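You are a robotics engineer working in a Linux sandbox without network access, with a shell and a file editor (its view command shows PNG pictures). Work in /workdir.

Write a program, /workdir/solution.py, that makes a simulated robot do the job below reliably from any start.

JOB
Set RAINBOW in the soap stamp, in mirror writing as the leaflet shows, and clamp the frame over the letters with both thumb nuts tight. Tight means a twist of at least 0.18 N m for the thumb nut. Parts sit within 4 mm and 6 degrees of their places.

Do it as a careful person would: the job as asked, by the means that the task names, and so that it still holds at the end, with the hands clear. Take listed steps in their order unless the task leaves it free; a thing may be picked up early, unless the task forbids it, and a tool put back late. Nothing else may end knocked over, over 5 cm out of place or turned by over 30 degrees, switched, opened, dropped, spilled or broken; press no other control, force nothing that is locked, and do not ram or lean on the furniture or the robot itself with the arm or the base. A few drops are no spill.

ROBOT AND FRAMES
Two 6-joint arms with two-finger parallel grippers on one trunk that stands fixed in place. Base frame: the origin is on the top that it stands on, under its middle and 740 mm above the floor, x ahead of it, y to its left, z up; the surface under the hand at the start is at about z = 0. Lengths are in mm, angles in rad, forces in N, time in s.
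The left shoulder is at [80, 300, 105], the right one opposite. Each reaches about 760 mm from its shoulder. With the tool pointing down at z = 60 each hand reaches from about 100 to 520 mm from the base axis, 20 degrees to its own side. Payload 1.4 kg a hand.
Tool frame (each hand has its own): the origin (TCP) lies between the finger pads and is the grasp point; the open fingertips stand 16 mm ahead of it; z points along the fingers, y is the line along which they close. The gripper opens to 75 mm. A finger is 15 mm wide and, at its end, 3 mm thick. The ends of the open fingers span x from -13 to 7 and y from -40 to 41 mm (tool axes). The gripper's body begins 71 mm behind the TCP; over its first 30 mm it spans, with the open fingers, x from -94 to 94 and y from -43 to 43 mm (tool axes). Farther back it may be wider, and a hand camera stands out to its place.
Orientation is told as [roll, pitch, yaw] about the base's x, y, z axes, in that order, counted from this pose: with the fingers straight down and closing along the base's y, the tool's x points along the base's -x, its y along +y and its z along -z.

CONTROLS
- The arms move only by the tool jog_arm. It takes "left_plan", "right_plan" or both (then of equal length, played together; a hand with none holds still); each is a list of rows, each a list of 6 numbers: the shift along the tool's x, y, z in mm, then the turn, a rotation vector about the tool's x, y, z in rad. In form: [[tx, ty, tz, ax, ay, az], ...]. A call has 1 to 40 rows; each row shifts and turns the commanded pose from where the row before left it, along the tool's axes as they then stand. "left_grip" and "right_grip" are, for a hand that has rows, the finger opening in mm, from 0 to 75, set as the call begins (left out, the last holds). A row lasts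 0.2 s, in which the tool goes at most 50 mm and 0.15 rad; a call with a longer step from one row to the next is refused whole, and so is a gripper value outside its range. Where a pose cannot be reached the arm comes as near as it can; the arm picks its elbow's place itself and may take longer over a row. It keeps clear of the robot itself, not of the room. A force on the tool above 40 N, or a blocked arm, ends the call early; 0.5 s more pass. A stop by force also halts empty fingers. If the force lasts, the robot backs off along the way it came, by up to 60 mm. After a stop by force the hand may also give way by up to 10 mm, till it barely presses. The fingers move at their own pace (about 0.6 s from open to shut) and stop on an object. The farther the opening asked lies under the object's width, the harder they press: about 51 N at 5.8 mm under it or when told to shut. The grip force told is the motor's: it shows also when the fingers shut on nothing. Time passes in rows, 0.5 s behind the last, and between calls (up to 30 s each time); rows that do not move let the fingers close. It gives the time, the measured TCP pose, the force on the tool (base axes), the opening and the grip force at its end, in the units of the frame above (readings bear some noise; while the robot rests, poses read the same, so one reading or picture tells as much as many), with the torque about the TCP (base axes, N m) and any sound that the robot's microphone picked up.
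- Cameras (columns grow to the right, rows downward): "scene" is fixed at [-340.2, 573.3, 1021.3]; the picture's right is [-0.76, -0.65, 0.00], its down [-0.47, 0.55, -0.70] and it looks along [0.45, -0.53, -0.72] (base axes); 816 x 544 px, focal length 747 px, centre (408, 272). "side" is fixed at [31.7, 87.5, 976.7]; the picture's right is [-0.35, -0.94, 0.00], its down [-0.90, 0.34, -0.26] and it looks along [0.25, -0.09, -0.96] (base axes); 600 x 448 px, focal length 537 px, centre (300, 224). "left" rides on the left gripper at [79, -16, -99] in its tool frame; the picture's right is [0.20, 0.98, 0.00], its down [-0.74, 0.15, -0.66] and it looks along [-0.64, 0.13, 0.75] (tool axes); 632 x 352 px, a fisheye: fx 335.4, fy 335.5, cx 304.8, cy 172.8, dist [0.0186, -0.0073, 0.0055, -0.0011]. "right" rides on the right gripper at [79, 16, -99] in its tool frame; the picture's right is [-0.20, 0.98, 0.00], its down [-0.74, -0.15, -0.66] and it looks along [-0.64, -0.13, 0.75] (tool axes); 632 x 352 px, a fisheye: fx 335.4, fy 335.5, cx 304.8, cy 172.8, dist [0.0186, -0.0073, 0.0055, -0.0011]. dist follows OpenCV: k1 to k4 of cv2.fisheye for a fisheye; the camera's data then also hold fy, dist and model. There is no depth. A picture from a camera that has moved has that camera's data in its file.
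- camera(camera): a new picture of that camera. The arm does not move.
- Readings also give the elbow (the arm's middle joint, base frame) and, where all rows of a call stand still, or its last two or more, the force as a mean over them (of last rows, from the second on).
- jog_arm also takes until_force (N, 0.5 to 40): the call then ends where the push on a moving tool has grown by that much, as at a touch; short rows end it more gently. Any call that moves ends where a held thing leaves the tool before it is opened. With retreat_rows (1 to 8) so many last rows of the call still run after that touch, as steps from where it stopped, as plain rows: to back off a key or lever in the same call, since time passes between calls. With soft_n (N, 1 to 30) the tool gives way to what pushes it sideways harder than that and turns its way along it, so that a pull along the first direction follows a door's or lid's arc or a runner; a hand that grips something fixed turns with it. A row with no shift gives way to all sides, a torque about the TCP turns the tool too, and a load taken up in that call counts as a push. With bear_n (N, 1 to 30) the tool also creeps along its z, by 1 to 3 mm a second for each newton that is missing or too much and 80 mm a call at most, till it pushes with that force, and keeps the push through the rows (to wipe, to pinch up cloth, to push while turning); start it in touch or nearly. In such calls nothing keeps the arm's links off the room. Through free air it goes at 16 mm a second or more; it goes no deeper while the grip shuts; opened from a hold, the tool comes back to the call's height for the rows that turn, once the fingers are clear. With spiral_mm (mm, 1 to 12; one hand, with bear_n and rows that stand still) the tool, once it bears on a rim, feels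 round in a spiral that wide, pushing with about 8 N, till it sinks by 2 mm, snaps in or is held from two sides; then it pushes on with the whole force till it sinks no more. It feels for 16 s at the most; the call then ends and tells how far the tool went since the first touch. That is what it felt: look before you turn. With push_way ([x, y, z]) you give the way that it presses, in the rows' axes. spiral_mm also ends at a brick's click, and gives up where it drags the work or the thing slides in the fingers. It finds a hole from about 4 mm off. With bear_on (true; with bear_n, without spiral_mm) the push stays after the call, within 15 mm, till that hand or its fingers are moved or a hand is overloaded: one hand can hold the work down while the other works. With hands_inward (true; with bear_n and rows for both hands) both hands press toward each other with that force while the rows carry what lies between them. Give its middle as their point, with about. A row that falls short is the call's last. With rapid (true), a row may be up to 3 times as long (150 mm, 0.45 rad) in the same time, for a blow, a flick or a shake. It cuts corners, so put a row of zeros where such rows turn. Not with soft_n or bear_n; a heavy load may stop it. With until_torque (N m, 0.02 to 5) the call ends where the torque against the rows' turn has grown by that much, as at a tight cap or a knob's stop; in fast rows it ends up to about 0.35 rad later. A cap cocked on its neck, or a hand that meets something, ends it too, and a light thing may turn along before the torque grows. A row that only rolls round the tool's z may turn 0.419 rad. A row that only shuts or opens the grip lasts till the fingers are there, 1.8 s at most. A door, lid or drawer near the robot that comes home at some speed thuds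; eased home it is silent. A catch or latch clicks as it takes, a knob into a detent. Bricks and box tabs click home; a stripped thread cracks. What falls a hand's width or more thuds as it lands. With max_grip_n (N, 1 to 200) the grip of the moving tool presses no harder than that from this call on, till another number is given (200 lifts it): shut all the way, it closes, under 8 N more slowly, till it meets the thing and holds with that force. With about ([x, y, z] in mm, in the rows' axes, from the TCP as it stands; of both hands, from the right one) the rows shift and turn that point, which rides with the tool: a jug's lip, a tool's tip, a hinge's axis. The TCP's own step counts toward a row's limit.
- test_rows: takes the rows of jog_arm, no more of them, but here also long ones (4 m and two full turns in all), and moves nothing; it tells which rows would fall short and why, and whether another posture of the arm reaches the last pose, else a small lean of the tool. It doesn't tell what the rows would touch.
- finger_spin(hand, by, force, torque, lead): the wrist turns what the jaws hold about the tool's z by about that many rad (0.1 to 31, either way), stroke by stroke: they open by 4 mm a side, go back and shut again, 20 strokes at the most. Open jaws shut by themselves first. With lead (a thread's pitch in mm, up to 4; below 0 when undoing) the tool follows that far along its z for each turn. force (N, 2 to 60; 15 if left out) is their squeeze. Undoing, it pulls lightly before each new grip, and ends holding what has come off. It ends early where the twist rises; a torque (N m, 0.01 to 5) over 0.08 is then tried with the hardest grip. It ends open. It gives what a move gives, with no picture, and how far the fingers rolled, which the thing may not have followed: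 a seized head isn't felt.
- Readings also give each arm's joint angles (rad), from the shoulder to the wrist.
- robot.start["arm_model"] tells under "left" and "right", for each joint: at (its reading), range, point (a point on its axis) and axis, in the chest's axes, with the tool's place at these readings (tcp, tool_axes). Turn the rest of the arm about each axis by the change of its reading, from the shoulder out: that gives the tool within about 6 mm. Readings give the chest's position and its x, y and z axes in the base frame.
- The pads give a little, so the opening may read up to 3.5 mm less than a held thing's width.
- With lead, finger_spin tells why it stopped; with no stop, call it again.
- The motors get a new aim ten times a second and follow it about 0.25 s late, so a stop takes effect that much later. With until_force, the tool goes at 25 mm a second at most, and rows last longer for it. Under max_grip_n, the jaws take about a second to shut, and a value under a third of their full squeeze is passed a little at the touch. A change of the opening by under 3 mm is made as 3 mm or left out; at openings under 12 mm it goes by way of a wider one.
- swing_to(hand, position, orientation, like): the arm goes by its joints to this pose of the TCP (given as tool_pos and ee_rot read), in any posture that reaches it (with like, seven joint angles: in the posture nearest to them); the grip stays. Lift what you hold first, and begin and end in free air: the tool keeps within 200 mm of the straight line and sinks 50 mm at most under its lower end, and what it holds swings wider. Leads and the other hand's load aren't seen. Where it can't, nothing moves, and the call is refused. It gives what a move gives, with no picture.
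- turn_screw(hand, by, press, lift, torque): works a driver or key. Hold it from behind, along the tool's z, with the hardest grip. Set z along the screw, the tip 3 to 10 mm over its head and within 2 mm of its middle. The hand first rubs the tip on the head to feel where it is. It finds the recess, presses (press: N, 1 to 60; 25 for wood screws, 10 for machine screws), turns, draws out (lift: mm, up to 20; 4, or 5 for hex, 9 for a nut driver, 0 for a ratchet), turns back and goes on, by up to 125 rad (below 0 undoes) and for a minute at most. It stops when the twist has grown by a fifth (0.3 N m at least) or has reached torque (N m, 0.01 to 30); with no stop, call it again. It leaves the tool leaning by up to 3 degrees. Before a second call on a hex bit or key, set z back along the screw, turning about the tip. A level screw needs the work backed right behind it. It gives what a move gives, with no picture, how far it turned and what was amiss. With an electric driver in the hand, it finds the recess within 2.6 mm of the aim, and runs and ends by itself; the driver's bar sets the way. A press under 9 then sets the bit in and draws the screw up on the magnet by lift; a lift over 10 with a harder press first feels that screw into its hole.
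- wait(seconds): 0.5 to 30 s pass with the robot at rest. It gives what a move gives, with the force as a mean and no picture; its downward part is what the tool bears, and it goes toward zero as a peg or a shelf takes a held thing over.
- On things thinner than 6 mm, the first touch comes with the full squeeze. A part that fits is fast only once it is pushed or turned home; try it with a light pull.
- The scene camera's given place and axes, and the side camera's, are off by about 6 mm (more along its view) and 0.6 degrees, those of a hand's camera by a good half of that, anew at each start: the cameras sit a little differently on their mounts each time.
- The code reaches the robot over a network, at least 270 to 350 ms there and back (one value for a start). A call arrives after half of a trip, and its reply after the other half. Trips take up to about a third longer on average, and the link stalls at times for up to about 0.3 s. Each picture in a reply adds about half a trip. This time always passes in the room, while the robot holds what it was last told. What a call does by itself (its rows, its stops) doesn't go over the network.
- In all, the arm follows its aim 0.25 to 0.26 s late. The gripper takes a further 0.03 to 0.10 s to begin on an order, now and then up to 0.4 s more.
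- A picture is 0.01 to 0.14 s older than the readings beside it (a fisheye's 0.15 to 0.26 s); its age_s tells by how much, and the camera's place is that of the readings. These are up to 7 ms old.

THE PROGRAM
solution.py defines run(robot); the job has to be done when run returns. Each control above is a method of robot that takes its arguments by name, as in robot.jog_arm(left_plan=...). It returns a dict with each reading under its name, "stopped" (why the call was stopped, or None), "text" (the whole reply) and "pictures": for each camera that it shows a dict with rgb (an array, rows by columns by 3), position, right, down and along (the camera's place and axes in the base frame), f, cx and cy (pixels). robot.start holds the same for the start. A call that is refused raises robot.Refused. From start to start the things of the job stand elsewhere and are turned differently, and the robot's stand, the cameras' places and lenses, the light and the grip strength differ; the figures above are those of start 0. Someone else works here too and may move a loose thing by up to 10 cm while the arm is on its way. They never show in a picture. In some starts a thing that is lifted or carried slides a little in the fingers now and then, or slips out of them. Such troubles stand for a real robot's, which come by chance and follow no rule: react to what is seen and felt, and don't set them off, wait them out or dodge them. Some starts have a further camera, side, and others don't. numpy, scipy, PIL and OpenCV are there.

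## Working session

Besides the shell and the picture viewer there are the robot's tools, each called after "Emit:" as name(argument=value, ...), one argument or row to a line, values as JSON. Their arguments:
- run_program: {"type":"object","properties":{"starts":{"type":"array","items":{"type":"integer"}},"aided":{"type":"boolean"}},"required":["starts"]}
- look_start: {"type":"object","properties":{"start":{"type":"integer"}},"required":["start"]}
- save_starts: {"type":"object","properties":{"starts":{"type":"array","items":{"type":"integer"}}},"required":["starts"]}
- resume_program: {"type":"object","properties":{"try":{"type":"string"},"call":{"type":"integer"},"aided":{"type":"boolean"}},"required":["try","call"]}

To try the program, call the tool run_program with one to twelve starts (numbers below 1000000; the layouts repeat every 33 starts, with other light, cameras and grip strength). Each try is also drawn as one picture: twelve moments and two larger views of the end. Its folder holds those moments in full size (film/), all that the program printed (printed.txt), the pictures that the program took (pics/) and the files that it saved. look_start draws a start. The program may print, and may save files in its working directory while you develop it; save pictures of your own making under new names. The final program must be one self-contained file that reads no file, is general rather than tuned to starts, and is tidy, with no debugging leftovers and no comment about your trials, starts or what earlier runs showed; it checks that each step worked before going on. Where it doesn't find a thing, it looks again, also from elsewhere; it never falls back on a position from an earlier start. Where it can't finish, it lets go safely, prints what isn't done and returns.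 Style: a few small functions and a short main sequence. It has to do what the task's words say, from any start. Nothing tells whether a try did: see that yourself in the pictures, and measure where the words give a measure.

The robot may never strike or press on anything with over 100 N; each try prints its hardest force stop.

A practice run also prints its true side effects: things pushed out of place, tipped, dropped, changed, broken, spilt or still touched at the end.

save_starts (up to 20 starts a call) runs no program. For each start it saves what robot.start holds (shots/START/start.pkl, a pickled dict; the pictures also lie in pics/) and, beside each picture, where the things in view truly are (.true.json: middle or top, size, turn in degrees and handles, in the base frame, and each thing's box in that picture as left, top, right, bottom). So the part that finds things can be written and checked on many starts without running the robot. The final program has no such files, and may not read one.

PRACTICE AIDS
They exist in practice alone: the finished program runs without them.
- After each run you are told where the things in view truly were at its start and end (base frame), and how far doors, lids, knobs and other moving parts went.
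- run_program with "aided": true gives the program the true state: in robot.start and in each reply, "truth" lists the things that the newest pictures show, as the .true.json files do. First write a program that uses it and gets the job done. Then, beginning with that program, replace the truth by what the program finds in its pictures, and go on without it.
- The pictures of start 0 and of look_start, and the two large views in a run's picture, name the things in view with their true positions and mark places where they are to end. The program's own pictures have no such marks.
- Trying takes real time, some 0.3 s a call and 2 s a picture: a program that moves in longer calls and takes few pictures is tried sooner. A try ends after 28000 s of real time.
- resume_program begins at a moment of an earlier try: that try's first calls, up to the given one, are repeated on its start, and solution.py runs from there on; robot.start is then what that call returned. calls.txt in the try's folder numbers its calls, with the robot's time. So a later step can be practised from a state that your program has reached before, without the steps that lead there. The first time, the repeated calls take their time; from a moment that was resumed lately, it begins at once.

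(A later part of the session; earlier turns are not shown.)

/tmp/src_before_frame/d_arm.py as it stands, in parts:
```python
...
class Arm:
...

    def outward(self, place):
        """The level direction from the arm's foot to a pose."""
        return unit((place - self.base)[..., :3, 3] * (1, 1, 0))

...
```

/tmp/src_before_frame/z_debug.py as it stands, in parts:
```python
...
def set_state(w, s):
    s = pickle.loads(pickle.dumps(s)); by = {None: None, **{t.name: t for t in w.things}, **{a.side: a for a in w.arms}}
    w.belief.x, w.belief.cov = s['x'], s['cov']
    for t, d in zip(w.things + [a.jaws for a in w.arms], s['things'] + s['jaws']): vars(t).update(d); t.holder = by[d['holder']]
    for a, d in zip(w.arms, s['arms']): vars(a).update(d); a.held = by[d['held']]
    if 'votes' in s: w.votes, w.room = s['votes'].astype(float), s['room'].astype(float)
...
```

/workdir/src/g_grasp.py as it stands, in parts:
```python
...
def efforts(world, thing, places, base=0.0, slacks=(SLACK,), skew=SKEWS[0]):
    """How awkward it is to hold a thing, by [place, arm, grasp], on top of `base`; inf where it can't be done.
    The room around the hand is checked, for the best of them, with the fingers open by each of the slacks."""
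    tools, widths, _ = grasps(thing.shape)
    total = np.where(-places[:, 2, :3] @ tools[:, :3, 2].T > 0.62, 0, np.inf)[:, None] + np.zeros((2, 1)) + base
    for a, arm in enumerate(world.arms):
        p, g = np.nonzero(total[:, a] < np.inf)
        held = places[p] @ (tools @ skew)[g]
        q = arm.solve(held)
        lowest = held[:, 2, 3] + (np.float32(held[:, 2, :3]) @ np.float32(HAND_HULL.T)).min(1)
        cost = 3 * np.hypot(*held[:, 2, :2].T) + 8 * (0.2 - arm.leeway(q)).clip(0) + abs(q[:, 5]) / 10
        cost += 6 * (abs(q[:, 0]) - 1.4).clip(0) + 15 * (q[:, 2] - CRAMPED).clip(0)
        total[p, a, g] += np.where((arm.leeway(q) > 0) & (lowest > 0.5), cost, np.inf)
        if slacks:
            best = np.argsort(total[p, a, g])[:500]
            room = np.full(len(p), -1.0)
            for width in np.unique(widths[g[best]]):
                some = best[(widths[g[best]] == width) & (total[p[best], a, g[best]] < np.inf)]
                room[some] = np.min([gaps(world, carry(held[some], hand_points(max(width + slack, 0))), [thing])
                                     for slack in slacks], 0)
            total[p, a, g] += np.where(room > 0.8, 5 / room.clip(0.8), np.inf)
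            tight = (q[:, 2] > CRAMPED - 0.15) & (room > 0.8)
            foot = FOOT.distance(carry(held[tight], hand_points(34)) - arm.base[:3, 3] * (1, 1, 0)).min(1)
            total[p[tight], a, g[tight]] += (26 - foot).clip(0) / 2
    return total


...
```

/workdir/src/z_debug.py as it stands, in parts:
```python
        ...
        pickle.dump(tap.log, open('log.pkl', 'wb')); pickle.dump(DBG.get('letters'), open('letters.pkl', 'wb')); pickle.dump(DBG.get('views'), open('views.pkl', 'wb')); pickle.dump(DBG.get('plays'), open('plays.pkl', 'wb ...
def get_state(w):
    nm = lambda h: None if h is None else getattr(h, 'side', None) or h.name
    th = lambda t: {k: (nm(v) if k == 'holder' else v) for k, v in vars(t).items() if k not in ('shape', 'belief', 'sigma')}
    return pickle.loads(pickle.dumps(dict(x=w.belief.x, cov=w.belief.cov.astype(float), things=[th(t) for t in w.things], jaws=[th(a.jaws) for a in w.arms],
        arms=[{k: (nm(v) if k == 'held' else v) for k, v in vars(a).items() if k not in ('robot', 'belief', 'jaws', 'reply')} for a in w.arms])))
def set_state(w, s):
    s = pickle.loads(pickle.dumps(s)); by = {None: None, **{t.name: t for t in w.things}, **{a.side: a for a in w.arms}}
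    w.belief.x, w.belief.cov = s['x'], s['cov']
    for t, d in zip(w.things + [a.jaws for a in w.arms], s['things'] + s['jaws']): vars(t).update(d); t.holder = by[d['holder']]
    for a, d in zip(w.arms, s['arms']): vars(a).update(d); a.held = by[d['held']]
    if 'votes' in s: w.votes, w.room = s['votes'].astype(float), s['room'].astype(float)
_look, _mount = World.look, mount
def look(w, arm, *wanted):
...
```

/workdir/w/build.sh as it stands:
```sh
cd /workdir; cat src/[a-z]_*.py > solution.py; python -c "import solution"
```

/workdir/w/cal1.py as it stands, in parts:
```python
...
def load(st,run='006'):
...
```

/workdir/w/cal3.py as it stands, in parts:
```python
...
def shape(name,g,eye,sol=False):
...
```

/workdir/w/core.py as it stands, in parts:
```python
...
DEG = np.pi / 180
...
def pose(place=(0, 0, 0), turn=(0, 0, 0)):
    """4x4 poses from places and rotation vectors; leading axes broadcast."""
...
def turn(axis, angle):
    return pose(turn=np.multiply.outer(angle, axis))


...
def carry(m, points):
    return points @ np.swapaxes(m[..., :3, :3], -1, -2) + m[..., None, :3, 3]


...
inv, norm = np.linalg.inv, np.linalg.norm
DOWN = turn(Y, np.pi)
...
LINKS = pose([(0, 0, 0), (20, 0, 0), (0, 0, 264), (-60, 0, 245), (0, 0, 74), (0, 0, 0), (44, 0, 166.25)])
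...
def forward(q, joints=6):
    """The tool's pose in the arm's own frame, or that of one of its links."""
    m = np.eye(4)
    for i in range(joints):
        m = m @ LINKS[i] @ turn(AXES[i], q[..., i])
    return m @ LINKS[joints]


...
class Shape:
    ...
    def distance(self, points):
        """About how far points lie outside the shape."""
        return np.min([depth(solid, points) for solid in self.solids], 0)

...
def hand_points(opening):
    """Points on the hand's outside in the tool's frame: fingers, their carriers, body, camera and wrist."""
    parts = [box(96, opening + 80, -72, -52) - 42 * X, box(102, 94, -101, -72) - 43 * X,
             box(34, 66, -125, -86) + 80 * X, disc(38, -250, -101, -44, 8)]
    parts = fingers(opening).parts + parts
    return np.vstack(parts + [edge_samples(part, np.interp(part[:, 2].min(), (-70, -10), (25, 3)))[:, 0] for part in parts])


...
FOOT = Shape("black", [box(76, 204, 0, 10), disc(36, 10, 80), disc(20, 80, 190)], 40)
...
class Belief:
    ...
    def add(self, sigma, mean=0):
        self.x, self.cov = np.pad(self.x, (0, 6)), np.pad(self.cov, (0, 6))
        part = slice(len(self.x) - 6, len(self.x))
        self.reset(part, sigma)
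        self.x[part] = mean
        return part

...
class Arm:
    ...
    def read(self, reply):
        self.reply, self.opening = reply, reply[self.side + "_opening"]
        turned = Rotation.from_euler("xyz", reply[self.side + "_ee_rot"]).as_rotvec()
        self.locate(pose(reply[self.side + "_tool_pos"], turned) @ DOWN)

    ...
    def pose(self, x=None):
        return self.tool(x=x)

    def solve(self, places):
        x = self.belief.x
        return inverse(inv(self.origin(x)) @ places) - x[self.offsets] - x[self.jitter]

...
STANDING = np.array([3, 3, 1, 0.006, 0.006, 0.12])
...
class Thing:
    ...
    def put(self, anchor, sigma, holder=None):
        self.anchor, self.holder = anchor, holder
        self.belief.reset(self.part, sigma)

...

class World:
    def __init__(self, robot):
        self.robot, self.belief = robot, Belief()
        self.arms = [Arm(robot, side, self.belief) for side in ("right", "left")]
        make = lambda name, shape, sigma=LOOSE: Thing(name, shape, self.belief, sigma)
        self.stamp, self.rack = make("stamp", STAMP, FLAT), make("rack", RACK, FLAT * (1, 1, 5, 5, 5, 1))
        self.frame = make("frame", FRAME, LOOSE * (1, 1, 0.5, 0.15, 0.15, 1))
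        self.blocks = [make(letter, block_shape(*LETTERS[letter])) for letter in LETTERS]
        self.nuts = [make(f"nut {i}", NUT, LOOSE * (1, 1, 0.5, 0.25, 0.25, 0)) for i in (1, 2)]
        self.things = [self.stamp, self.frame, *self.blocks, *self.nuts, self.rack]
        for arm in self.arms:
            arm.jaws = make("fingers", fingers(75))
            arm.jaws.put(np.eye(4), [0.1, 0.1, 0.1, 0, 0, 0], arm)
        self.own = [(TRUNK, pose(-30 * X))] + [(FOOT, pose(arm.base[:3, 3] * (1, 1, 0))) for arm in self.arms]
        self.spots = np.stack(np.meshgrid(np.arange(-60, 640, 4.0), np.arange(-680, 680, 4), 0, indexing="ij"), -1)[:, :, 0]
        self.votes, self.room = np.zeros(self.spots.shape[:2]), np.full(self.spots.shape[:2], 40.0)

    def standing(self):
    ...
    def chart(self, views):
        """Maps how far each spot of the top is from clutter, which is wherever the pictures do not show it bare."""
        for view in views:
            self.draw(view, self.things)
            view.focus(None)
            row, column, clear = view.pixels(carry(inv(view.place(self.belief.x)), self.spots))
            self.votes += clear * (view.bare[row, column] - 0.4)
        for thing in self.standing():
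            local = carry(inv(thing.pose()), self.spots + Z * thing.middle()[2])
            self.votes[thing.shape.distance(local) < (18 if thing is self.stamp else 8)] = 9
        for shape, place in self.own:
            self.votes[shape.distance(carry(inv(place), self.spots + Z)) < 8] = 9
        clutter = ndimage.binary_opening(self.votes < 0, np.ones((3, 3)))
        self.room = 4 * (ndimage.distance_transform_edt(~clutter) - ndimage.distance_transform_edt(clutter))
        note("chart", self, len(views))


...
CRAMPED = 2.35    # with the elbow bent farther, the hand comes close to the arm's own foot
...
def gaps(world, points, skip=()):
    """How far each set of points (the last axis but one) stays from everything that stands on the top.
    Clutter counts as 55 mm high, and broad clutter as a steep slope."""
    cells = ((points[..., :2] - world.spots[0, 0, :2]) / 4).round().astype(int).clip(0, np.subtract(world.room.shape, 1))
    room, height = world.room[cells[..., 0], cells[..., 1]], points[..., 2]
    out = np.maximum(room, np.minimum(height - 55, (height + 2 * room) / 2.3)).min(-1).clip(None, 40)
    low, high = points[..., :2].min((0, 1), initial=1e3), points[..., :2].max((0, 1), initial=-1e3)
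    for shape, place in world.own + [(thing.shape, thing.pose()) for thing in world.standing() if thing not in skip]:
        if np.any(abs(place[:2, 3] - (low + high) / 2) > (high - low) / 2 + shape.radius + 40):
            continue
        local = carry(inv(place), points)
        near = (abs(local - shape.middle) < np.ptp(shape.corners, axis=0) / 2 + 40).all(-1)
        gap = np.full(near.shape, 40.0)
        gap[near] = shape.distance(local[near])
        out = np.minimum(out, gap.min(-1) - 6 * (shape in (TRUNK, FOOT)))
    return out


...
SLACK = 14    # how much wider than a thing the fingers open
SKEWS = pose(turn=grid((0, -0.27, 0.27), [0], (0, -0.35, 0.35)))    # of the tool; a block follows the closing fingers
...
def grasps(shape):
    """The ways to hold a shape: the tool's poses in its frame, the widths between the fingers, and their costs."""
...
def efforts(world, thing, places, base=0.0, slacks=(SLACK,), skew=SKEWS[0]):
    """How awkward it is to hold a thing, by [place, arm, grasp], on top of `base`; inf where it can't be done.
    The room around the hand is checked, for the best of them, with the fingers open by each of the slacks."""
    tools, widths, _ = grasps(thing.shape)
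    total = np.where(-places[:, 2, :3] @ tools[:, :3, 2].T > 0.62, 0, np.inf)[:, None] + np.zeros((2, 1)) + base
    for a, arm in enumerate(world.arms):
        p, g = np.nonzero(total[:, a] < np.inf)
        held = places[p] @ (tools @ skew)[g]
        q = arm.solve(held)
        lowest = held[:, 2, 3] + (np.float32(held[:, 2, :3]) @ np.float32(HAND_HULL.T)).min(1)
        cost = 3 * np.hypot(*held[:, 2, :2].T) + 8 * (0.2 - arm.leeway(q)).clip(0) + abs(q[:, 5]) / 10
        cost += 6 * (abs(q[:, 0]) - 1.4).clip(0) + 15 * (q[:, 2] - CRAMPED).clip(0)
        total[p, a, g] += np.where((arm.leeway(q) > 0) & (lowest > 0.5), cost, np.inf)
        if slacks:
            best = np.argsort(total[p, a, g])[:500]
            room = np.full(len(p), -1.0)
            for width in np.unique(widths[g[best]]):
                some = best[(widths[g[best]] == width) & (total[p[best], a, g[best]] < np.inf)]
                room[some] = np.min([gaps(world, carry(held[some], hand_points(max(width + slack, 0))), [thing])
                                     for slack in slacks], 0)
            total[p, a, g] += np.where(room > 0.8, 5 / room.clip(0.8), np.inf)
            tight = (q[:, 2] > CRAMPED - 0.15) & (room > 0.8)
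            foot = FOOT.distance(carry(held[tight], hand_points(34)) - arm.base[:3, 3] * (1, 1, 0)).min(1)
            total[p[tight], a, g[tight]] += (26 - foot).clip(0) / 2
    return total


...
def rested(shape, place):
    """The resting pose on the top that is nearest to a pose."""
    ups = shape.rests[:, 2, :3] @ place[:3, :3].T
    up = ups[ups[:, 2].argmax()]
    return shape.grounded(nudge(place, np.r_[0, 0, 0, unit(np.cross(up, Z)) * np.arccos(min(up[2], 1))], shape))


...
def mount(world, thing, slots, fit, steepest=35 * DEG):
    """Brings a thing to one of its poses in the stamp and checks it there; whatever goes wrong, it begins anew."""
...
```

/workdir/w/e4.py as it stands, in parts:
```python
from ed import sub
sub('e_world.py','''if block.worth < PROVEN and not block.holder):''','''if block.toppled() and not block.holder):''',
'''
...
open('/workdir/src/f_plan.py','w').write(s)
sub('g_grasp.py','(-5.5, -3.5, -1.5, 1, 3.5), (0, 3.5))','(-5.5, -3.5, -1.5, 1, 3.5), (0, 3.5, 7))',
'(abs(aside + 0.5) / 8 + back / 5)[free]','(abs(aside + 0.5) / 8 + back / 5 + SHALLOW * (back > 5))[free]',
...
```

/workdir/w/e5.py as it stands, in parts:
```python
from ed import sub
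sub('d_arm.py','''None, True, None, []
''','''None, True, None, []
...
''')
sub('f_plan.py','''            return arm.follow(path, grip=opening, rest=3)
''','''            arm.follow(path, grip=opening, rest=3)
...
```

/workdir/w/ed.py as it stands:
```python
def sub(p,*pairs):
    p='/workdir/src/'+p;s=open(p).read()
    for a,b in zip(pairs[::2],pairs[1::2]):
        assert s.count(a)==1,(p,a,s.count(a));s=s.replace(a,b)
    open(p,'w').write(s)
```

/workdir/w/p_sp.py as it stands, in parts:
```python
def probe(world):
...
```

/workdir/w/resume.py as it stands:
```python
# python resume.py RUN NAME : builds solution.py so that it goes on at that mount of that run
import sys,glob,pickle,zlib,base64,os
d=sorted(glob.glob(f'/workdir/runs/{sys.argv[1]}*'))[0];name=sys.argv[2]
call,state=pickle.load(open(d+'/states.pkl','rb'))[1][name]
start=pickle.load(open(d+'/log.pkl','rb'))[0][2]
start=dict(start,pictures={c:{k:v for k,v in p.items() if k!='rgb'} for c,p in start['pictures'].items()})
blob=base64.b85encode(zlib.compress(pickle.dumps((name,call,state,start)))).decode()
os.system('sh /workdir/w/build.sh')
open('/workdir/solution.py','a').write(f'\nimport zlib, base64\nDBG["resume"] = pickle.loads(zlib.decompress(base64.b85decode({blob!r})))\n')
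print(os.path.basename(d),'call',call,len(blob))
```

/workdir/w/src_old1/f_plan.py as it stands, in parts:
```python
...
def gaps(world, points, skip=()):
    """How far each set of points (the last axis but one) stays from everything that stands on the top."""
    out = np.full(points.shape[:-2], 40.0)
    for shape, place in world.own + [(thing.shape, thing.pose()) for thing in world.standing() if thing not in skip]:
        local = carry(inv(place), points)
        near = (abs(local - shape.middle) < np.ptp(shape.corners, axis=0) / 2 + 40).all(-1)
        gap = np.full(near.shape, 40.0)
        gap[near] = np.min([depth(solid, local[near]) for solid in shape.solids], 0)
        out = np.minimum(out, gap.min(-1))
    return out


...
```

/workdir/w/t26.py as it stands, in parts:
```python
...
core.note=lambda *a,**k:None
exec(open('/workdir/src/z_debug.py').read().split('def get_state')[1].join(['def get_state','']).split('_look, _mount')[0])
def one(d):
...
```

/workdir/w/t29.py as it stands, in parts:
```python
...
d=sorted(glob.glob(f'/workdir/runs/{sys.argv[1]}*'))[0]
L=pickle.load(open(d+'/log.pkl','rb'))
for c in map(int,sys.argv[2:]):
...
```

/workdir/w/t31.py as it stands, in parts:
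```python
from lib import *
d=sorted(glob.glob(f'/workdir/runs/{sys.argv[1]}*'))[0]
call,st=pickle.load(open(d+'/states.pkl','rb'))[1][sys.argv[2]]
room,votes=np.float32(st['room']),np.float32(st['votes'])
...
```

View /workdir/w/m1.png

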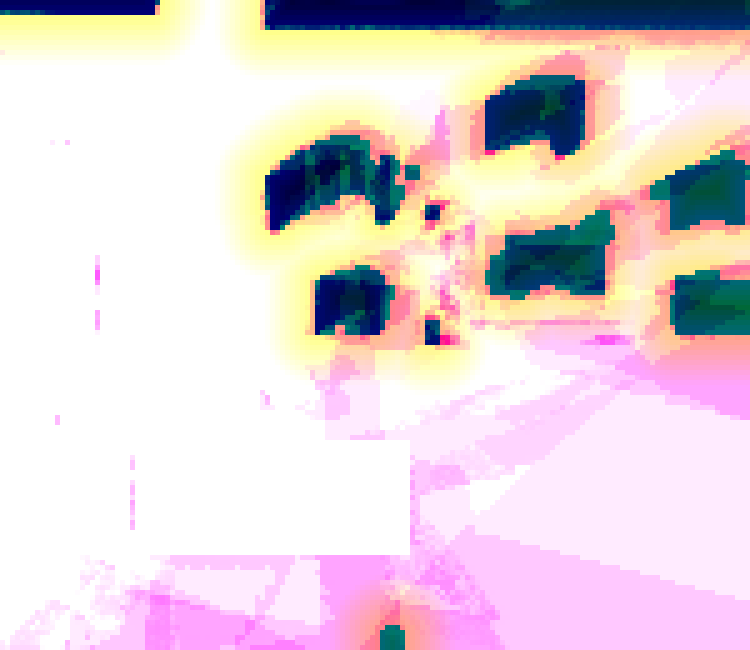

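```bash
cd /workdir/w; export OMP_NUM_THREADS=1; cat > e6.py <<'E'
from ed import sub
sub('e_world.py','''        self.room = 4 * (ndimage.distance_transform_edt(~clutter) - ndimage.distance_transform_edt(clutter))
''','''        self.room, self.tops = relief(clutter)
''',
'''        self.votes, self.room = np.zeros(self.spots.shape[:2]), np.full(self.spots.shape[:2], 40.0)
''','''        self.votes, self.tops, self.room = (np.full(self.spots.shape[:2], value) for value in (0.0, 0.0, 40.0))
''',
'''class World:
''','''def relief(clutter):
    """For each cell of a map, how far it is to the nearest clutter and how high that may be. Small pieces are
    arches, half as high as long; a broad one is a leaflet's steep slope."""
    room, nearest = ndimage.distance_transform_edt(~clutter, 4, return_indices=True)
    room -= ndimage.distance_transform_edt(clutter, 4)
    labels, count = ndimage.label(clutter)
    lengths = np.array([0] + [8 * cv2.minEnclosingCircle(np.float32(np.argwhere(labels == i + 1)))[1] for i in range(count)])
    length = lengths[labels[tuple(nearest)]]
    return room, np.maximum(np.clip(length / 2, 36, 55), (20 - 2 * room) * (length > 130))


class World:
''')
sub('f_plan.py','''    """How far each set of points (the last axis but one) stays from everything that stands on the top.
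    Clutter counts as 55 mm high, and broad clutter as a steep slope."""
''','''    """How far each set of points (the last axis but one) stays from everything that stands on the top."""
''','''    room, height = world.room[cells[..., 0], cells[..., 1]], points[..., 2]
    out = np.maximum(room, np.minimum(height - 55, (height + 2 * room) / 2.3)).min(-1).clip(None, 40)
''','''    cells = cells[..., 0], cells[..., 1]
    out = np.maximum(world.room[cells], points[..., 2] - world.tops[cells]).min(-1).clip(None, 40)
''')
sub('g_grasp.py','''            tight = (q[:, 2] > CRAMPED - 0.15) & (room > 0.8)
            foot = FOOT.distance(carry(held[tight], hand_points(34)) - arm.base[:3, 3] * (1, 1, 0)).min(1)
            total[p[tight], a, g[tight]] += (26 - foot).clip(0) / 2
''','''            for shape, place in world.own:
                near = (norm(held[:, :2, 3] - place[:2, 3], axis=1) < 170) & (room > 0.8)
                gap = shape.distance(carry(inv(place) @ held[near], hand_points(34))).min(1)
                total[p[near], a, g[near]] += (26 - gap).clip(0) / 2
''','+ 15 * (q[:, 2] - CRAMPED).clip(0)','+ 15 * (q[:, 2] - CRAMPED).clip(0) + 30 * (0.9 - q[:, 2]).clip(0)')
sub('z_debug.py',"if 'votes' in s: w.votes, w.room = s['votes'].astype(float), s['room'].astype(float)","if 'votes' in s: w.votes = s['votes'].astype(float); w.room, w.tops = relief(s['room'] < 0)")
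E
python e6.py; cat > t32.py <<'E'
from lib import *
import core,fake
d=sorted(glob.glob(f'/workdir/runs/{sys.argv[1]}*'))[0];name=sys.argv[2]
exec(open('/workdir/src/z_debug.py').read().split('def get_state')[1].join(['def get_state','']).split('_look, _mount')[0])
call,state=pickle.load(open(d+'/states.pkl','rb'))[1][name]
class R: start=fake.fat(pickle.load(open(d+'/log.pkl','rb'))[0][2])
w=World(R);set_state(w,state);t=[t for t in w.things if t.name==name][0]
for p in [(213,-358),(298,-342),(355,-500),(240,-500),(300,-655),(500,-100),(560,-100)]:
    c=tuple(((np.array(p)-w.spots[0,0,:2])/4).round().astype(int));print(p,w.room[c],w.tops[c])
t.put(rested(t.shape,t.pose()),STANDING)
tools,widths,costs=grasps(t.shape)
E=np.array([efforts(w,t,t.pose()[None],costs+np.zeros((2,1)),(SLACK+6*(i>0),),s)[0] for i,s in enumerate(SKEWS)])
seen=set()
for k in np.argsort(E.ravel())[:300]:
    s,a,g=np.unravel_index(k,E.shape);h=t.pose()@tools[g]@SKEWS[s];key=tuple(h[:3,:3].round(2).ravel())
    if key in seen or not np.isfinite(E[s,a,g]): continue
    seen.add(key);arm=w.arms[a];pts=carry(h,hand_points(34))
    print(arm.side,g,s,E[s,a,g].round(1),'dir',h[:3,2],'cam',h[:3,0],'q',arm.solve(h),'gap',gaps(w,pts[None],[t]).round(1),'foot',FOOT.distance(pts-(60,-300,0)).min().round())
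E
python t32.py 039_start23 O | head -40
```

```text
(213, -358) -16.492422502470642 36.0
(298, -342) -8.0 55.0
(355, -500) -14.422205101855956 46.04385757446289
(240, -500) -17.88854381999832 55.0
(300, -655) -20.0 40.50663757324219
(500, -100) -48.33218389437829 116.66436778875658
(560, -100) -17.88854381999832 55.77708763999664
right 823 1 3.3 dir [-0.45 -0.21 -0.87] cam [-0.6  -0.65  0.47] q [ 0.26  0.02  2.43  1.16  0.07 -0.49] gap [11.3] foot 32.0
right 808 1 4.0 dir [-0.24 -0.11 -0.97] cam [-0.68 -0.69  0.24] q [ 0.22 -0.3   2.53  1.12  0.04 -0.55] gap [17.] foot 29.0
right 811 4 4.5 dir [-0.38  0.11 -0.92] cam [-0.7  -0.69  0.2 ] q [-0.02 -0.16  2.47  1.18 -0.11 -0.79] gap [4.9] foot 29.0
right 485 8 4.9 dir [-0.36  0.16 -0.92] cam [-0.08  0.98  0.2 ] q [-0.57 -0.18  2.47  1.2   0.06  0.91] gap [5.] foot 26.0
right 818 8 5.5 dir [-0.37 -0.46 -0.81] cam [-0.9  -0.04  0.43] q [0.34 0.08 2.41 1.16 0.3  0.28] gap [4.4] foot 26.0
right 802 3 5.7 dir [-0.34  0.14 -0.93] cam [-0.88 -0.4   0.26] q [-0.1  -0.13  2.45  1.14 -0.11 -0.51] gap [8.] foot 23.0
right 475 7 5.7 dir [-0.22 -0.15 -0.96] cam [-0.7   0.71  0.05] q [-0.13 -0.39  2.54  1.14  0.17  0.68] gap [12.6] foot 24.0
right 1104 5 6.0 dir [-0.36  0.16 -0.92] cam [ 0.08 -0.98 -0.2 ] q [-0.04 -0.36  2.52  1.32 -0.15 -1.75] gap [11.3] foot 26.0
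right 830 3 6.1 dir [-0.55  0.04 -0.83] cam [-0.79 -0.36  0.5 ] q [-0.03  0.1   2.36  1.22 -0.03 -0.39] gap [2.3] foot 34.0
right 818 7 6.3 dir [-0.29 -0.42 -0.86] cam [-0.58 -0.64  0.51] q [ 0.5  -0.01  2.47  1.13  0.22 -0.3 ] gap [17.] foot 23.0
right 463 6 6.5 dir [-0.24 -0.11 -0.96] cam [-0.42  0.91 -0.  ] q [-0.3  -0.39  2.53  1.15  0.17  0.86] gap [5.8] foot 23.0
right 827 2 6.6 dir [-0.45 -0.21 -0.87] cam [-0.88 -0.03  0.47] q [0.11 0.03 2.4  1.17 0.15 0.08] gap [1.1] foot 25.0
right 796 3 6.9 dir [-0.11  0.24 -0.96] cam [-0.91 -0.42  0.  ] q [-0.28 -0.42  2.55  1.14 -0.21 -0.72] gap [8.] foot 22.0
right 787 4 6.9 dir [-0.15  0.22 -0.96] cam [-0.71 -0.7  -0.05] q [-0.14 -0.42  2.54  1.15 -0.2  -0.93] gap [15.4] foot 22.0
right 448 7 7.9 dir [-0.11 -0.38 -0.92] cam [-0.69  0.7  -0.2 ] q [ 0.11 -0.48  2.57  1.17  0.36  0.97] gap [14.4] foot 21.0
right 490 0 8.3 dir [-0.11  0.24 -0.97] cam [-0.4   0.88  0.26] q [-0.69 -0.35  2.56  1.12 -0.11  0.44] gap [4.3] foot 20.0
right 470 8 8.4 dir [-0.26 -0.07 -0.96] cam [-0.08  1.   -0.05] q [-0.38 -0.44  2.54  1.21  0.16  1.13] gap [11.2] foot 19.0
right 846 7 8.8 dir [-0.48 -0.51 -0.71] cam [-0.43 -0.57  0.7 ] q [ 0.49  0.24  2.37  1.23  0.21 -0.31] gap [3.4] foot 33.0
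right 489 6 9.3 dir [-0.35  0.12 -0.93] cam [-0.4   0.88  0.26] q [-0.47 -0.18  2.45  1.19  0.05  0.66] gap [2.5] foot 26.0
right 506 2 9.4 dir [-0.21  0.45 -0.87] cam [-0.03  0.88  0.47] q [-0.87 -0.06  2.48  1.18 -0.14  0.6 ] gap [1.2] foot 25.0
right 1113 5 9.6 dir [-0.26 -0.07 -0.96] cam [ 0.08 -1.    0.05] q [ 0.34 -0.47  2.58  1.26 -0.03 -1.31] gap [12.1] foot 18.0
right 787 1 9.7 dir [ 0. -0. -1.] cam [-0.71 -0.7   0.  ] q [ 0.15 -0.62  2.62  1.1  -0.01 -0.62] gap [10.8] foot 17.0
right 141 7 9.9 dir [-0.38  0.11 -0.92] cam [ 0.7   0.69 -0.2 ] q [-0.5  -0.38  2.55  1.32  0.08  1.91] gap [8.9] foot 19.0
right 463 0 10.1 dir [ 0. -0. -1.] cam [-0.42  0.91 -0.  ] q [-0.56 -0.62  2.61  1.1  -0.    0.59] gap [8.] foot 16.0
right 772 3 10.4 dir [ 0.12  0.35 -0.93] cam [-0.88 -0.4  -0.26] q [-0.51 -0.61  2.6   1.17 -0.37 -0.98] gap [11.3] foot 18.0
right 478 2 10.4 dir [-0.11  0.24 -0.97] cam [-0.07  0.97  0.24] q [-0.81 -0.34  2.56  1.12 -0.09  0.68] gap [8.] foot 16.0
right 487 7 10.5 dir [-0.32  0.08 -0.94] cam [-0.68  0.67  0.29] q [-0.36 -0.18  2.48  1.14  0.04  0.41] gap [6.7] foot 13.0
right 449 6 10.8 dir [-0.14 -0.34 -0.93] cam [-0.4   0.88 -0.26] q [ 0.   -0.55  2.57  1.22  0.34  1.21] gap [10.4] foot 17.0
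right 504 0 11.0 dir [-0.21  0.45 -0.87] cam [-0.36  0.79  0.5 ] q [-0.8  -0.03  2.44  1.18 -0.17  0.31] gap [-1.9] foot 22.0
right 433 7 12.5 dir [-0.02 -0.58 -0.81] cam [-0.66  0.62 -0.43] q [ 0.46 -0.44  2.59  1.27  0.53  1.42] gap [8.6] foot 15.0
```

```bash
cd /workdir/w; export OMP_NUM_THREADS=1; cat > t33.py <<'E'
exec(open('t32.py').read().split('for p in')[0])
t.put(rested(t.shape,t.pose()),STANDING);arm=w.arms[0]
rows=[l for l in open(glob.glob('/workdir/runs/041*/dbg.txt')[0]) if '|' in l];D=[]
for l in rows:
    y0,dy,le=map(int,l.split()[:3]);oks=['OK' in c for c in l.split('|')[:7]]
    for p,ok in zip((-7,0,7,15,22,30,37),oks):
        h=t.pose()@pose(Z*21,Z*(y0+dy)*DEG)@turn(Y,p*DEG)@DOWN@pose((-1.5,0,-10))@turn(X,le*DEG)
        D.append((arm.solve(h),ok,(y0,dy,le,p)))
pickle.dump(D,open('/tmp/probe.pkl','wb'))
def seg(P,a,b):
    u=((P-a)@(b-a)/((b-a)@(b-a))).clip(0,1);return norm(P-a-u[:,None]*(b-a),axis=1)
for q,ok,k in D:
    m=forward(q);sh=forward(q,1)[:3,3];el=forward(q,2)[:3,3]
    cam=carry(m,np.array([[79,16,-99.]]));P=carry(m,hand_points(34));low=P[hand_points(34)[:,0]<60]
    f=[seg(cam,sh,el).min(),seg(cam,-105*Z,0*Z).min(),seg(low,sh,el).min(),seg(low,-105*Z,0*Z).min(),seg(P,sh,el).min(),seg(P,-105*Z,0*Z).min()]
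    if min(f[4:])>45 or ok: print('OK' if ok else '--',k,np.round(f).astype(int),q)
E
python t33.py 039_start23 O | sort | head -90
```

```text
OK (180, -20, -15, 37) [ 54  97 100  80  30  78] [-0.22  0.25  2.31  1.22 -0.08 -0.23]
OK (180, 0, -15, 37) [58 99 92 73 31 73] [ 0.01  0.24  2.32  1.22 -0.01 -0.33]
OK (180, 20, -15, 15) [69 86 53 69 48 64] [ 0.09 -0.17  2.48  1.16 -0.05 -0.66]
OK (180, 20, -15, 22) [66 88 61 68 46 67] [ 0.15 -0.05  2.44  1.17 -0.01 -0.57]
OK (180, 20, -15, 30) [64 94 71 67 43 67] [ 0.21  0.09  2.4   1.19  0.03 -0.49]
OK (180, 20, -15, 37) [ 64 100  79  66  40  66] [ 0.24  0.21  2.36  1.21  0.06 -0.42]
OK (180, 20, -15, 7) [74 85 44 61 44 61] [-0.   -0.3   2.52  1.15 -0.11 -0.77]
OK (90, -20, 0, 30) [ 86 104  50  59  37  55] [-1.03 -0.09  2.53  1.13 -0.23  0.41]
OK (90, -20, 0, 37) [ 83 106  58  64  33  58] [-1.07  0.06  2.49  1.14 -0.25  0.35]
OK (90, -20, 15, 15) [115 126  40  57  40  57] [-0.67 -0.21  2.51  1.17 -0.01  0.79]
OK (90, -20, 15, 22) [110 125  47  63  47  63] [-0.75 -0.1   2.48  1.17 -0.06  0.69]
OK (90, -20, 15, 30) [105 125  55  64  55  64] [-0.82  0.04  2.44  1.18 -0.1   0.58]
OK (90, -20, 15, 37) [102 126  63  63  51  63] [-0.86  0.17  2.41  1.19 -0.14  0.5 ]
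OK (90, 0, -15, 30) [55 79 66 69  4 33] [-1.03 -0.05  2.52  1.11 -0.32  0.11]
OK (90, 0, 0, 15) [78 90 51 66 27 41] [-0.71 -0.33  2.55  1.11 -0.11  0.43]
OK (90, 0, 0, 22) [76 93 60 70 27 45] [-0.76 -0.18  2.51  1.12 -0.14  0.37]
OK (90, 0, 0, 30) [76 99 69 69 25 53] [-0.8  -0.01  2.46  1.14 -0.17  0.31]
OK (90, 0, 0, 37) [ 77 105  76  68  24  61] [-0.82  0.13  2.41  1.17 -0.19  0.27]
OK (90, 0, 15, 15) [ 99 112  54  70  47  64] [-0.47 -0.17  2.47  1.15  0.05  0.65]
OK (90, 0, 15, 22) [ 97 114  63  70  46  67] [-0.54 -0.05  2.44  1.17  0.    0.56]
OK (90, 0, 15, 30) [ 95 117  72  69  43  69] [-0.59  0.09  2.39  1.19 -0.04  0.48]
OK (90, 0, 15, 37) [ 93 122  81  68  40  68] [-0.62  0.22  2.35  1.21 -0.07  0.41]
OK (90, 0, 15, 7) [102 112  45  62  45  62] [-0.38 -0.3   2.51  1.15  0.1   0.76]
OK (90, 20, -15, 37) [55 90 91 72 18 55] [-0.79  0.17  2.4   1.17 -0.26  0.01]
OK (90, 20, 0, 15) [60 75 68 76 11 31] [-0.52 -0.27  2.51  1.1  -0.07  0.27]
OK (90, 20, 0, 22) [62 83 77 76  8 40] [-0.55 -0.12  2.46  1.12 -0.09  0.23]
OK (90, 20, 0, 30) [65 93 85 74 14 53] [-0.57  0.04  2.41  1.15 -0.11  0.2 ]
OK (90, 20, 0, 37) [ 69 103  91  73  22  65] [-0.59  0.18  2.36  1.19 -0.13  0.17]
OK (90, 20, 0, 7) [59 69 57 76 11 22] [-0.47 -0.44  2.56  1.09 -0.04  0.32]
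OK (90, 20, 15, 0) [82 91 49 66 30 42] [-0.13 -0.42  2.55  1.13  0.2   0.68]
OK (90, 20, 15, 15) [80 95 70 76 30 49] [-0.28 -0.15  2.46  1.14  0.1   0.5 ]
OK (90, 20, 15, 22) [ 80 100  78  75  28  56] [-0.33 -0.03  2.42  1.16  0.06  0.44]
OK (90, 20, 15, 30) [ 81 107  87  75  28  67] [-0.37  0.12  2.36  1.19  0.03  0.37]
OK (90, 20, 15, 37) [ 83 115  93  74  31  74] [-0.39  0.24  2.32  1.22  0.01  0.32]
OK (90, 20, 15, 7) [81 92 59 75 31 44] [-0.21 -0.3   2.51  1.13  0.15  0.59]
```

```bash
cd /workdir/w; export OMP_NUM_THREADS=1; sed -i 's/if min(f\[4:\])>45 or ok:/if not ok and f[0]>48 and f[2]>33:/' t33.py; python t33.py 039_start23 O | sort | head -90
```

```text
-- (180, -20, 0, 37) [51 92 99 78 29 72] [-0.02  0.21  2.33  1.2   0.05 -0.08]
-- (180, -20, 15, 37) [50 87 99 75 27 68] [0.18 0.22 2.35 1.19 0.19 0.08]
-- (180, 0, -15, -7) [60 66 39 55 34 42] [-0.37 -0.53  2.58  1.14 -0.27 -0.82]
-- (180, 0, -15, 0) [55 64 49 66 31 43] [-0.26 -0.42  2.55  1.13 -0.21 -0.7 ]
-- (180, 0, -15, 15) [51 72 69 75 31 50] [-0.11 -0.15  2.46  1.14 -0.1  -0.51]
-- (180, 0, -15, 22) [52 79 78 75 29 56] [-0.06 -0.03  2.42  1.16 -0.07 -0.45]
-- (180, 0, -15, 30) [55 89 86 74 28 67] [-0.02  0.12  2.37  1.19 -0.03 -0.38]
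-- (180, 0, -15, 7) [52 66 59 75 32 45] [-0.18 -0.3   2.51  1.13 -0.15 -0.6 ]
-- (180, 20, -15, 0) [79 88 35 53 35 53] [-0.1  -0.41  2.54  1.16 -0.17 -0.9 ]
-- (180, 20, 0, 7) [52 61 38 56 30 38] [ 0.24 -0.5   2.59  1.11  0.05 -0.53]
-- (90, -20, -15, 22) [66 79 35 44 12 26] [-1.25 -0.35  2.64  1.1  -0.34  0.24]
-- (90, -20, -15, 30) [63 81 46 49 11 31] [-1.28 -0.15  2.6   1.1  -0.36  0.2 ]
-- (90, -20, -15, 37) [62 84 54 53  7 35] [-1.3   0.01  2.56  1.11 -0.37  0.17]
-- (90, -20, 0, 22) [ 90 103  40  53  39  51] [-0.97 -0.26  2.56  1.12 -0.19  0.49]
-- (90, 0, -15, 15) [53 66 49 63  6 17] [-1.   -0.39  2.61  1.09 -0.3   0.15]
-- (90, 0, -15, 22) [53 71 57 68  1 23] [-1.01 -0.23  2.57  1.1  -0.31  0.13]
-- (90, 0, -15, 37) [58 87 74 68  7 42] [-1.04  0.1   2.47  1.13 -0.32  0.1 ]
-- (90, 0, -15, 7) [55 64 38 56  3 12] [-0.97 -0.58  2.65  1.1  -0.28  0.18]
-- (90, 0, 0, 7) [81 89 40 58 29 37] [-0.63 -0.5   2.59  1.11 -0.06  0.51]
-- (90, 0, 15, 0) [104 114  36  54  36  54] [-0.28 -0.41  2.54  1.16  0.17  0.88]
-- (90, 20, -15, 30) [48 79 84 74  9 42] [-0.79  0.03  2.45  1.14 -0.26  0.01]
-- (90, 20, 0, -7) [65 67 38 54 14 15] [-0.34 -0.76  2.64  1.1   0.05  0.46]
-- (90, 20, 0, 0) [61 67 48 66  9 18] [-0.42 -0.6   2.61  1.09 -0.    0.38]
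-- (90, 20, 15, -7) [84 93 39 56 32 40] [-0.02 -0.53  2.58  1.14  0.26  0.8 ]
```

```bash
cd /workdir/w; export OMP_NUM_THREADS=1; cat > e6.py <<'E'
from ed import sub
s=open('/workdir/src/g_grasp.py').read()
a=s[s.index("            for shape, place in world.own:"):s.index("    return total\n")]
sub('g_grasp.py',a,'''            tight = (q[:, 2] > CRAMPED - 0.15) & (room > 0.8)
            total[p[tight], a, g[tight]] += (12 - arm.elbow_room(q[tight])).clip(0) / 2
''')
sub('d_arm.py','''    def outward(self, place):''','''    def elbow_room(self, q):
        """About how much nearer the hand and its camera may come to the upper arm."""
        hand = hand_points(34)[hand_points(34)[:, 0] < 60]
        points = carry(inv(forward(q, 2)) @ forward(q), np.vstack([self.mount[:3, 3], hand]))
        apart = norm(points - points.clip(-LINKS[2, :3, 3], 0), axis=-1)
        return np.minimum(apart[:, 0] - 58, apart[:, 1:].min(1) - 43)

    def outward(self, place):''')
E
python e6.py; sed -i "s/'foot',FOOT.distance(pts-(60,-300,0)).min().round()/'room',arm.elbow_room(arm.solve(h)[None]).round()/" t32.py; python t32.py 039_start23 O | sed -n 8,22p; python resume.py 039_start23 O
```

```text
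right 487 7 3.8 dir [-0.32  0.08 -0.94] cam [-0.68  0.67  0.29] q [-0.36 -0.18  2.48  1.14  0.04  0.41] gap [6.7] room [14.]
right 463 7 4.9 dir [-0.22 -0.15 -0.96] cam [-0.7   0.71  0.05] q [-0.18 -0.37  2.53  1.12  0.18  0.63] gap [6.8] room [13.]
left 419 7 5.6 dir [ 0.06 -0.76 -0.65] cam [-0.6   0.49 -0.63] q [-1.34  0.87  1.17  0.3   0.11 -0.43] gap [2.6] room [184.]
right 478 0 5.7 dir [-0.11  0.24 -0.97] cam [-0.4   0.88  0.26] q [-0.72 -0.31  2.54  1.1  -0.11  0.41] gap [2.] room [12.]
right 808 4 6.2 dir [-0.38  0.11 -0.92] cam [-0.7  -0.69  0.2 ] q [-0.02 -0.15  2.46  1.17 -0.12 -0.78] gap [4.] room [9.]
right 818 1 6.5 dir [-0.45 -0.21 -0.87] cam [-0.6  -0.65  0.47] q [ 0.27  0.04  2.41  1.17  0.07 -0.49] gap [11.] room [8.]
right 506 0 8.8 dir [-0.21  0.45 -0.87] cam [-0.36  0.79  0.5 ] q [-0.79 -0.04  2.46  1.17 -0.17  0.31] gap [-3.6] room [18.]
right 486 6 9.9 dir [-0.35  0.12 -0.93] cam [-0.4   0.88  0.26] q [-0.47 -0.17  2.45  1.19  0.05  0.65] gap [1.9] room [12.]
right 808 1 10.1 dir [-0.24 -0.11 -0.97] cam [-0.68 -0.69  0.24] q [ 0.22 -0.3   2.53  1.12  0.04 -0.55] gap [17.] room [-0.]
right 479 8 10.7 dir [-0.36  0.16 -0.92] cam [-0.08  0.98  0.2 ] q [-0.58 -0.17  2.46  1.2   0.06  0.9 ] gap [4.] room [2.]
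right 800 3 11.1 dir [-0.11  0.24 -0.96] cam [-0.91 -0.42  0.  ] q [-0.29 -0.43  2.54  1.16 -0.21 -0.73] gap [9.3] room [1.]
right 463 6 12.6 dir [-0.24 -0.11 -0.96] cam [-0.42  0.91 -0.  ] q [-0.3  -0.39  2.53  1.15  0.17  0.86] gap [5.8] room [-3.]
right 802 3 12.9 dir [-0.34  0.14 -0.93] cam [-0.88 -0.4   0.26] q [-0.1  -0.13  2.45  1.14 -0.11 -0.51] gap [8.] room [-6.]
right 505 5 13.5 dir [ 0.05  0.51 -0.86] cam [-0.02  0.86  0.51] q [-1.12 -0.14  2.56  1.13 -0.28  0.39] gap [4.] room [-2.]
right 506 2 13.7 dir [-0.21  0.45 -0.87] cam [-0.03  0.88  0.47] q [-0.87 -0.06  2.48  1.18 -0.14  0.6 ] gap [1.2] room [2.]
039_start23 call 199 235659
```

Emit:
resume_program(
  try="039_start23",
  call=199,
  aided=true,
)

```text
start 23: the program ran to its end; ended at 2134 s after 556 calls; force stops 0; side effects: none; picture: runs/044_start23/film.png
truly, at the start (base frame, mm): red letter block middle [301.0, 153.0, 15.0], turned -53.0 degrees; orange letter block middle [126.0, -148.0, 15.0], turned 11.0 degrees; yellow letter block middle [179.0, 184.0, 15.0], turned 64.0 degrees; green letter block middle [400.0, -73.0, 15.0], turned -118.0 degrees; teal letter block middle [129.0, 107.0, 15.0], turned -160.0 degrees; blue letter block middle [149.0, -314.0, 15.0], turned -159.0 degrees; purple letter block middle [269.0, -19.0, 15.0], turned 3.0 degrees; clamp frame middle [271.0, -222.0, 4.0], turned -4.0 degrees; thumb nut middle [277.0, 99.0, 6.0], turned -10.0 degrees; thumb nut middle [155.0, -15.0, 6.0], turned 62.0 degrees; red soap arch middle [298.0, -342.0, 27.0], turned -86.0 degrees; green soap arch middle [213.0, -358.0, 17.0], turned -94.0 degrees; yellow soap arch middle [355.0, -500.0, 20.0], turned -93.0 degrees; rainbow leaflet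 middle [529.0, -500.0, 133.0], turned -90.0 degrees; rainbow mould middle [240.0, -500.0, 20.0], turned -90.0 degrees; letter rack middle [315.0, -40.0, 6.0], turned -90.0 degrees
truly, at the end (base frame, mm): red letter block middle [217.0, -83.0, 30.0], turned -91.0 degrees; orange letter block middle [217.0, -69.0, 30.0], turned -91.0 degrees; yellow letter block middle [217.0, -57.0, 30.0], turned 89.0 degrees; green letter block middle [217.0, -45.0, 30.0], turned -91.0 degrees; teal letter block middle [217.0, -32.0, 30.0], turned -91.0 degrees; blue letter block middle [217.0, -18.0, 30.0], turned -91.0 degrees; purple letter block middle [218.0, -2.0, 30.0], turned -91.0 degrees; clamp frame middle [218.0, -40.0, 27.0], turned 89.0 degrees; thumb nut middle [216.0, -129.0, 36.0], turned -173.0 degrees; thumb nut middle [218.0, 47.0, 37.0], turned 172.0 degrees; rainbow mould middle [240.0, -500.0, 20.0], turned -90.0 degrees; green soap arch middle [213.0, -358.0, 17.0], turned -94.0 degrees; red soap arch middle [298.0, -342.0, 27.0], turned -86.0 degrees; yellow soap arch middle [355.0, -500.0, 20.0], turned -93.0 degrees; blue soap arch middle [215.0, -640.0, 13.0], turned -85.0 degrees; orange soap arch middle [300.0, -655.0, 24.0], turned -87.0 degrees
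RAINBOW is set and clamped.
cpu 50 MB 204
```

```bash
cd /workdir/runs; grep -v "^trouble the robot\|test_rows" 044*/dbg.txt | cut -c1-200 | head -40
```

```text
==== mount O at call 199
plan O right 478 [140. 120.   0.] cost=11.1 skew=0 direct=inf least=2.2 tool=[[-0.0, -0.3, -1.0], [0.0, 7.9, 29.2]]
#0 c203 look r [ 154. -337.   82.] ['O']: frame .96m.68/.40/.99/6 O .73m.74/1/.70/2
grip O [ 0.66 -0.02 -1.59 -0.    0.    0.  ] [-0.8, -0.8, 2.3]
#1 c212 look r [143. 121.  65.] ['O']: O .82m.73/.86/.69/1 stamp .54m.48/.55/.88/1 nut 2 .82m.76/1/.87/6
hold O 12.9 [-0.65 -0.27  2.23 -0.01  0.02  0.  ]
#2 c216 look r [150. 120.  80.] ['O']: stamp .57m.51/.55/.83/3 O .74m.72/1/.67/2 nut 2 .81m.75/1/.83/6
plan O right 787 direct cost=2.4 skew=0 direct=2.4 least=2.2 tool=[[-0.0, 0.0, -1.0], [-5.5, 0.0, 31.0]]
#3 c219 look r [138. 126.  86.] ['O']: rack .64m.47/.24/1/4 O .83m.79/1/.81/1 nut 1 .78m.75/1/.80/20
grip O [ 0.16  1.38 -1.65 -0.   -0.   -0.  ] [0.6, 1.4, -0.1]
#4 c230 look r [210.  -1.  91.] ['O', 'stamp']: O .87m.76/.96/.81/1 stamp .89m.55/.26/.92/1 rack .68m.66/.57/1/1 W .80m.78/1/.88/0 [+5.26] nut 2 .94m.81/1/.95/0
hold O 18.8 [ 0.78  0.06  1.21  0.01 -0.01  0.  ]
#5 c232 look r [210.  -2.  64.] ['O', 'stamp']: O .88m.78/.96/.82/0 stamp .92m.50/.20/.86/1 rack .62m.65/.61/1/1 W .80m.78/1/.84/0 [+5.89] nut 2 .93m.82/1/.97/0
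hold O 18.8 [ 0.99  0.16  0.88  0.01 -0.01 -0.  ]
down [-1.88  3.6   3.46  0.21 -0.    0.  ] [-0.4, -5.0, -0.8]
pressed [-0.39  0.76 -2.16  0.01  0.01  0.  ] [1.3, 5.5, 1.7]
#6 c241 look r [214. -13.  95.] ['O', 'stamp']: stamp .97m.63/.35/.91/1 rack .64m.67/.68/1/0 O .82m.60/.45/.95/1 W .73m.72/1/.83/1 [+6.41] nut 2 .90m.81/1/.97/0
after O True [-0.17 -0.16  0.    0.    0.04 -0.01]
==== mount W at call 241
plan W left 143 [215. 165.   0.] cost=5.0 skew=0 direct=9.2 least=1.9 tool=[[0.0, 0.0, -1.0], [1.5, 0.0, 31.0]]
#7 c248 look l [262. -22.  85.] ['W']: stamp .97m.64/.33/.94/3 frame .91m.78/.64/1/1 rack .54m.61/.81/.99/0 W .84m.77/1/.80/0 [+7.07] nut 1 .81m.76/1/.78/3
grip W [-0.27  0.04 -0.76 -0.   -0.    0.  ] [-3.3, 4.3, -0.5]
#8 c256 look l [216. 164.  66.] ['W']: W .90m.73/.84/.80/1 stamp .65m.49/.42/.79/16 rack .52m.55/.66/.99/4 nut 1 .84m.77/1/.92/3
hold W 19.0 [ 0.05 -0.14  0.43 -0.01 -0.01 -0.  ]
#9 c260 look l [214. 167.  81.] ['W']: stamp .64m.50/.43/.90/2 rack .55m.58/.69/.97/0 W .86m.79/1/.74/0 [+7.74] nut 1 .86m.78/1/.86/1
plan W right 761 direct cost=2.2 skew=0 direct=2.2 least=1.9 tool=[[-0.0, 0.0, -1.0], [-5.5, 0.0, 31.0]]
#10 c267 look r [200. 166.  85.] ['W']: stamp .74m.57/.41/.91/11 W .90m.80/1/.75/0 [+8.39] nut 2 .77m.72/1/.80/7
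grip W [ 0.1  -0.42 -2.59  0.   -0.    0.  ] [-0.6, -1.0, -2.6]
#11 c277 look r [209.  13.  92.] ['W', 'stamp']: W .90m.78/.97/.85/3 [+9.44] stamp .87m.50/.21/.97/2 rack .59m.61/.52/1/0 nut 2 .96m.76/.71/.98/0
hold W 18.8 [1.89 0.01 5.17 0.01 0.   0.  ]
#12 c279 look r [210.  14.  67.] ['W', 'stamp']: W .92m.80/.97/.81/0 [+1.49] stamp .95m.50/.18/.78/0 rack .60m.63/.56/1/0 nut 2 .97m.83/.95/.92/0
hold W 18.8 [ 2.28  0.02  4.5   0.01 -0.    0.  ]
down [-3.47  2.54  3.57  0.21  0.    0.  ] [-0.6, -5.7, -0.7]
pressed [-0.86  0.5  -2.81  0.01  0.01  0.  ] [1.6, 5.7, 1.1]
#13 c288 look r [216.   6. 100.] ['W', 'stamp']: stamp .97m.60/.28/.93/1 rack .71m.68/.60/1/0 W .91m.63/.44/.67/0 [+11.13] nut 2 .96m.75/.81/.98/1
after W True [ 0.82 -0.38 -0.01 -0.    0.01  0.02]
#14 c291 look r [215. -40. 116.] ['stamp']: stamp .90m.68/.64/.90/0 frame .92m.83/.91/.99/2 rack .49m.59/.73/1/0 nut 1 .76m.72/1/.92/5
row R [0.93] [0.57]
row A [0.73] [0.75]
row I [0.65] [0.21]
```

```bash
cd /workdir/w; export OMP_NUM_THREADS=1; cat > e6.py <<'E'
from ed import sub
sub('g_grasp.py',''' + 30 * (0.9 - q[:, 2]).clip(0)''','''
        cost += 30 * (0.9 - q[:, 2]).clip(0) + (norm((held - arm.base)[:, :2, 3], axis=1) - 520).clip(0) / 20''')
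E
python e6.py; sh build.sh
```

```text
(no output)
```

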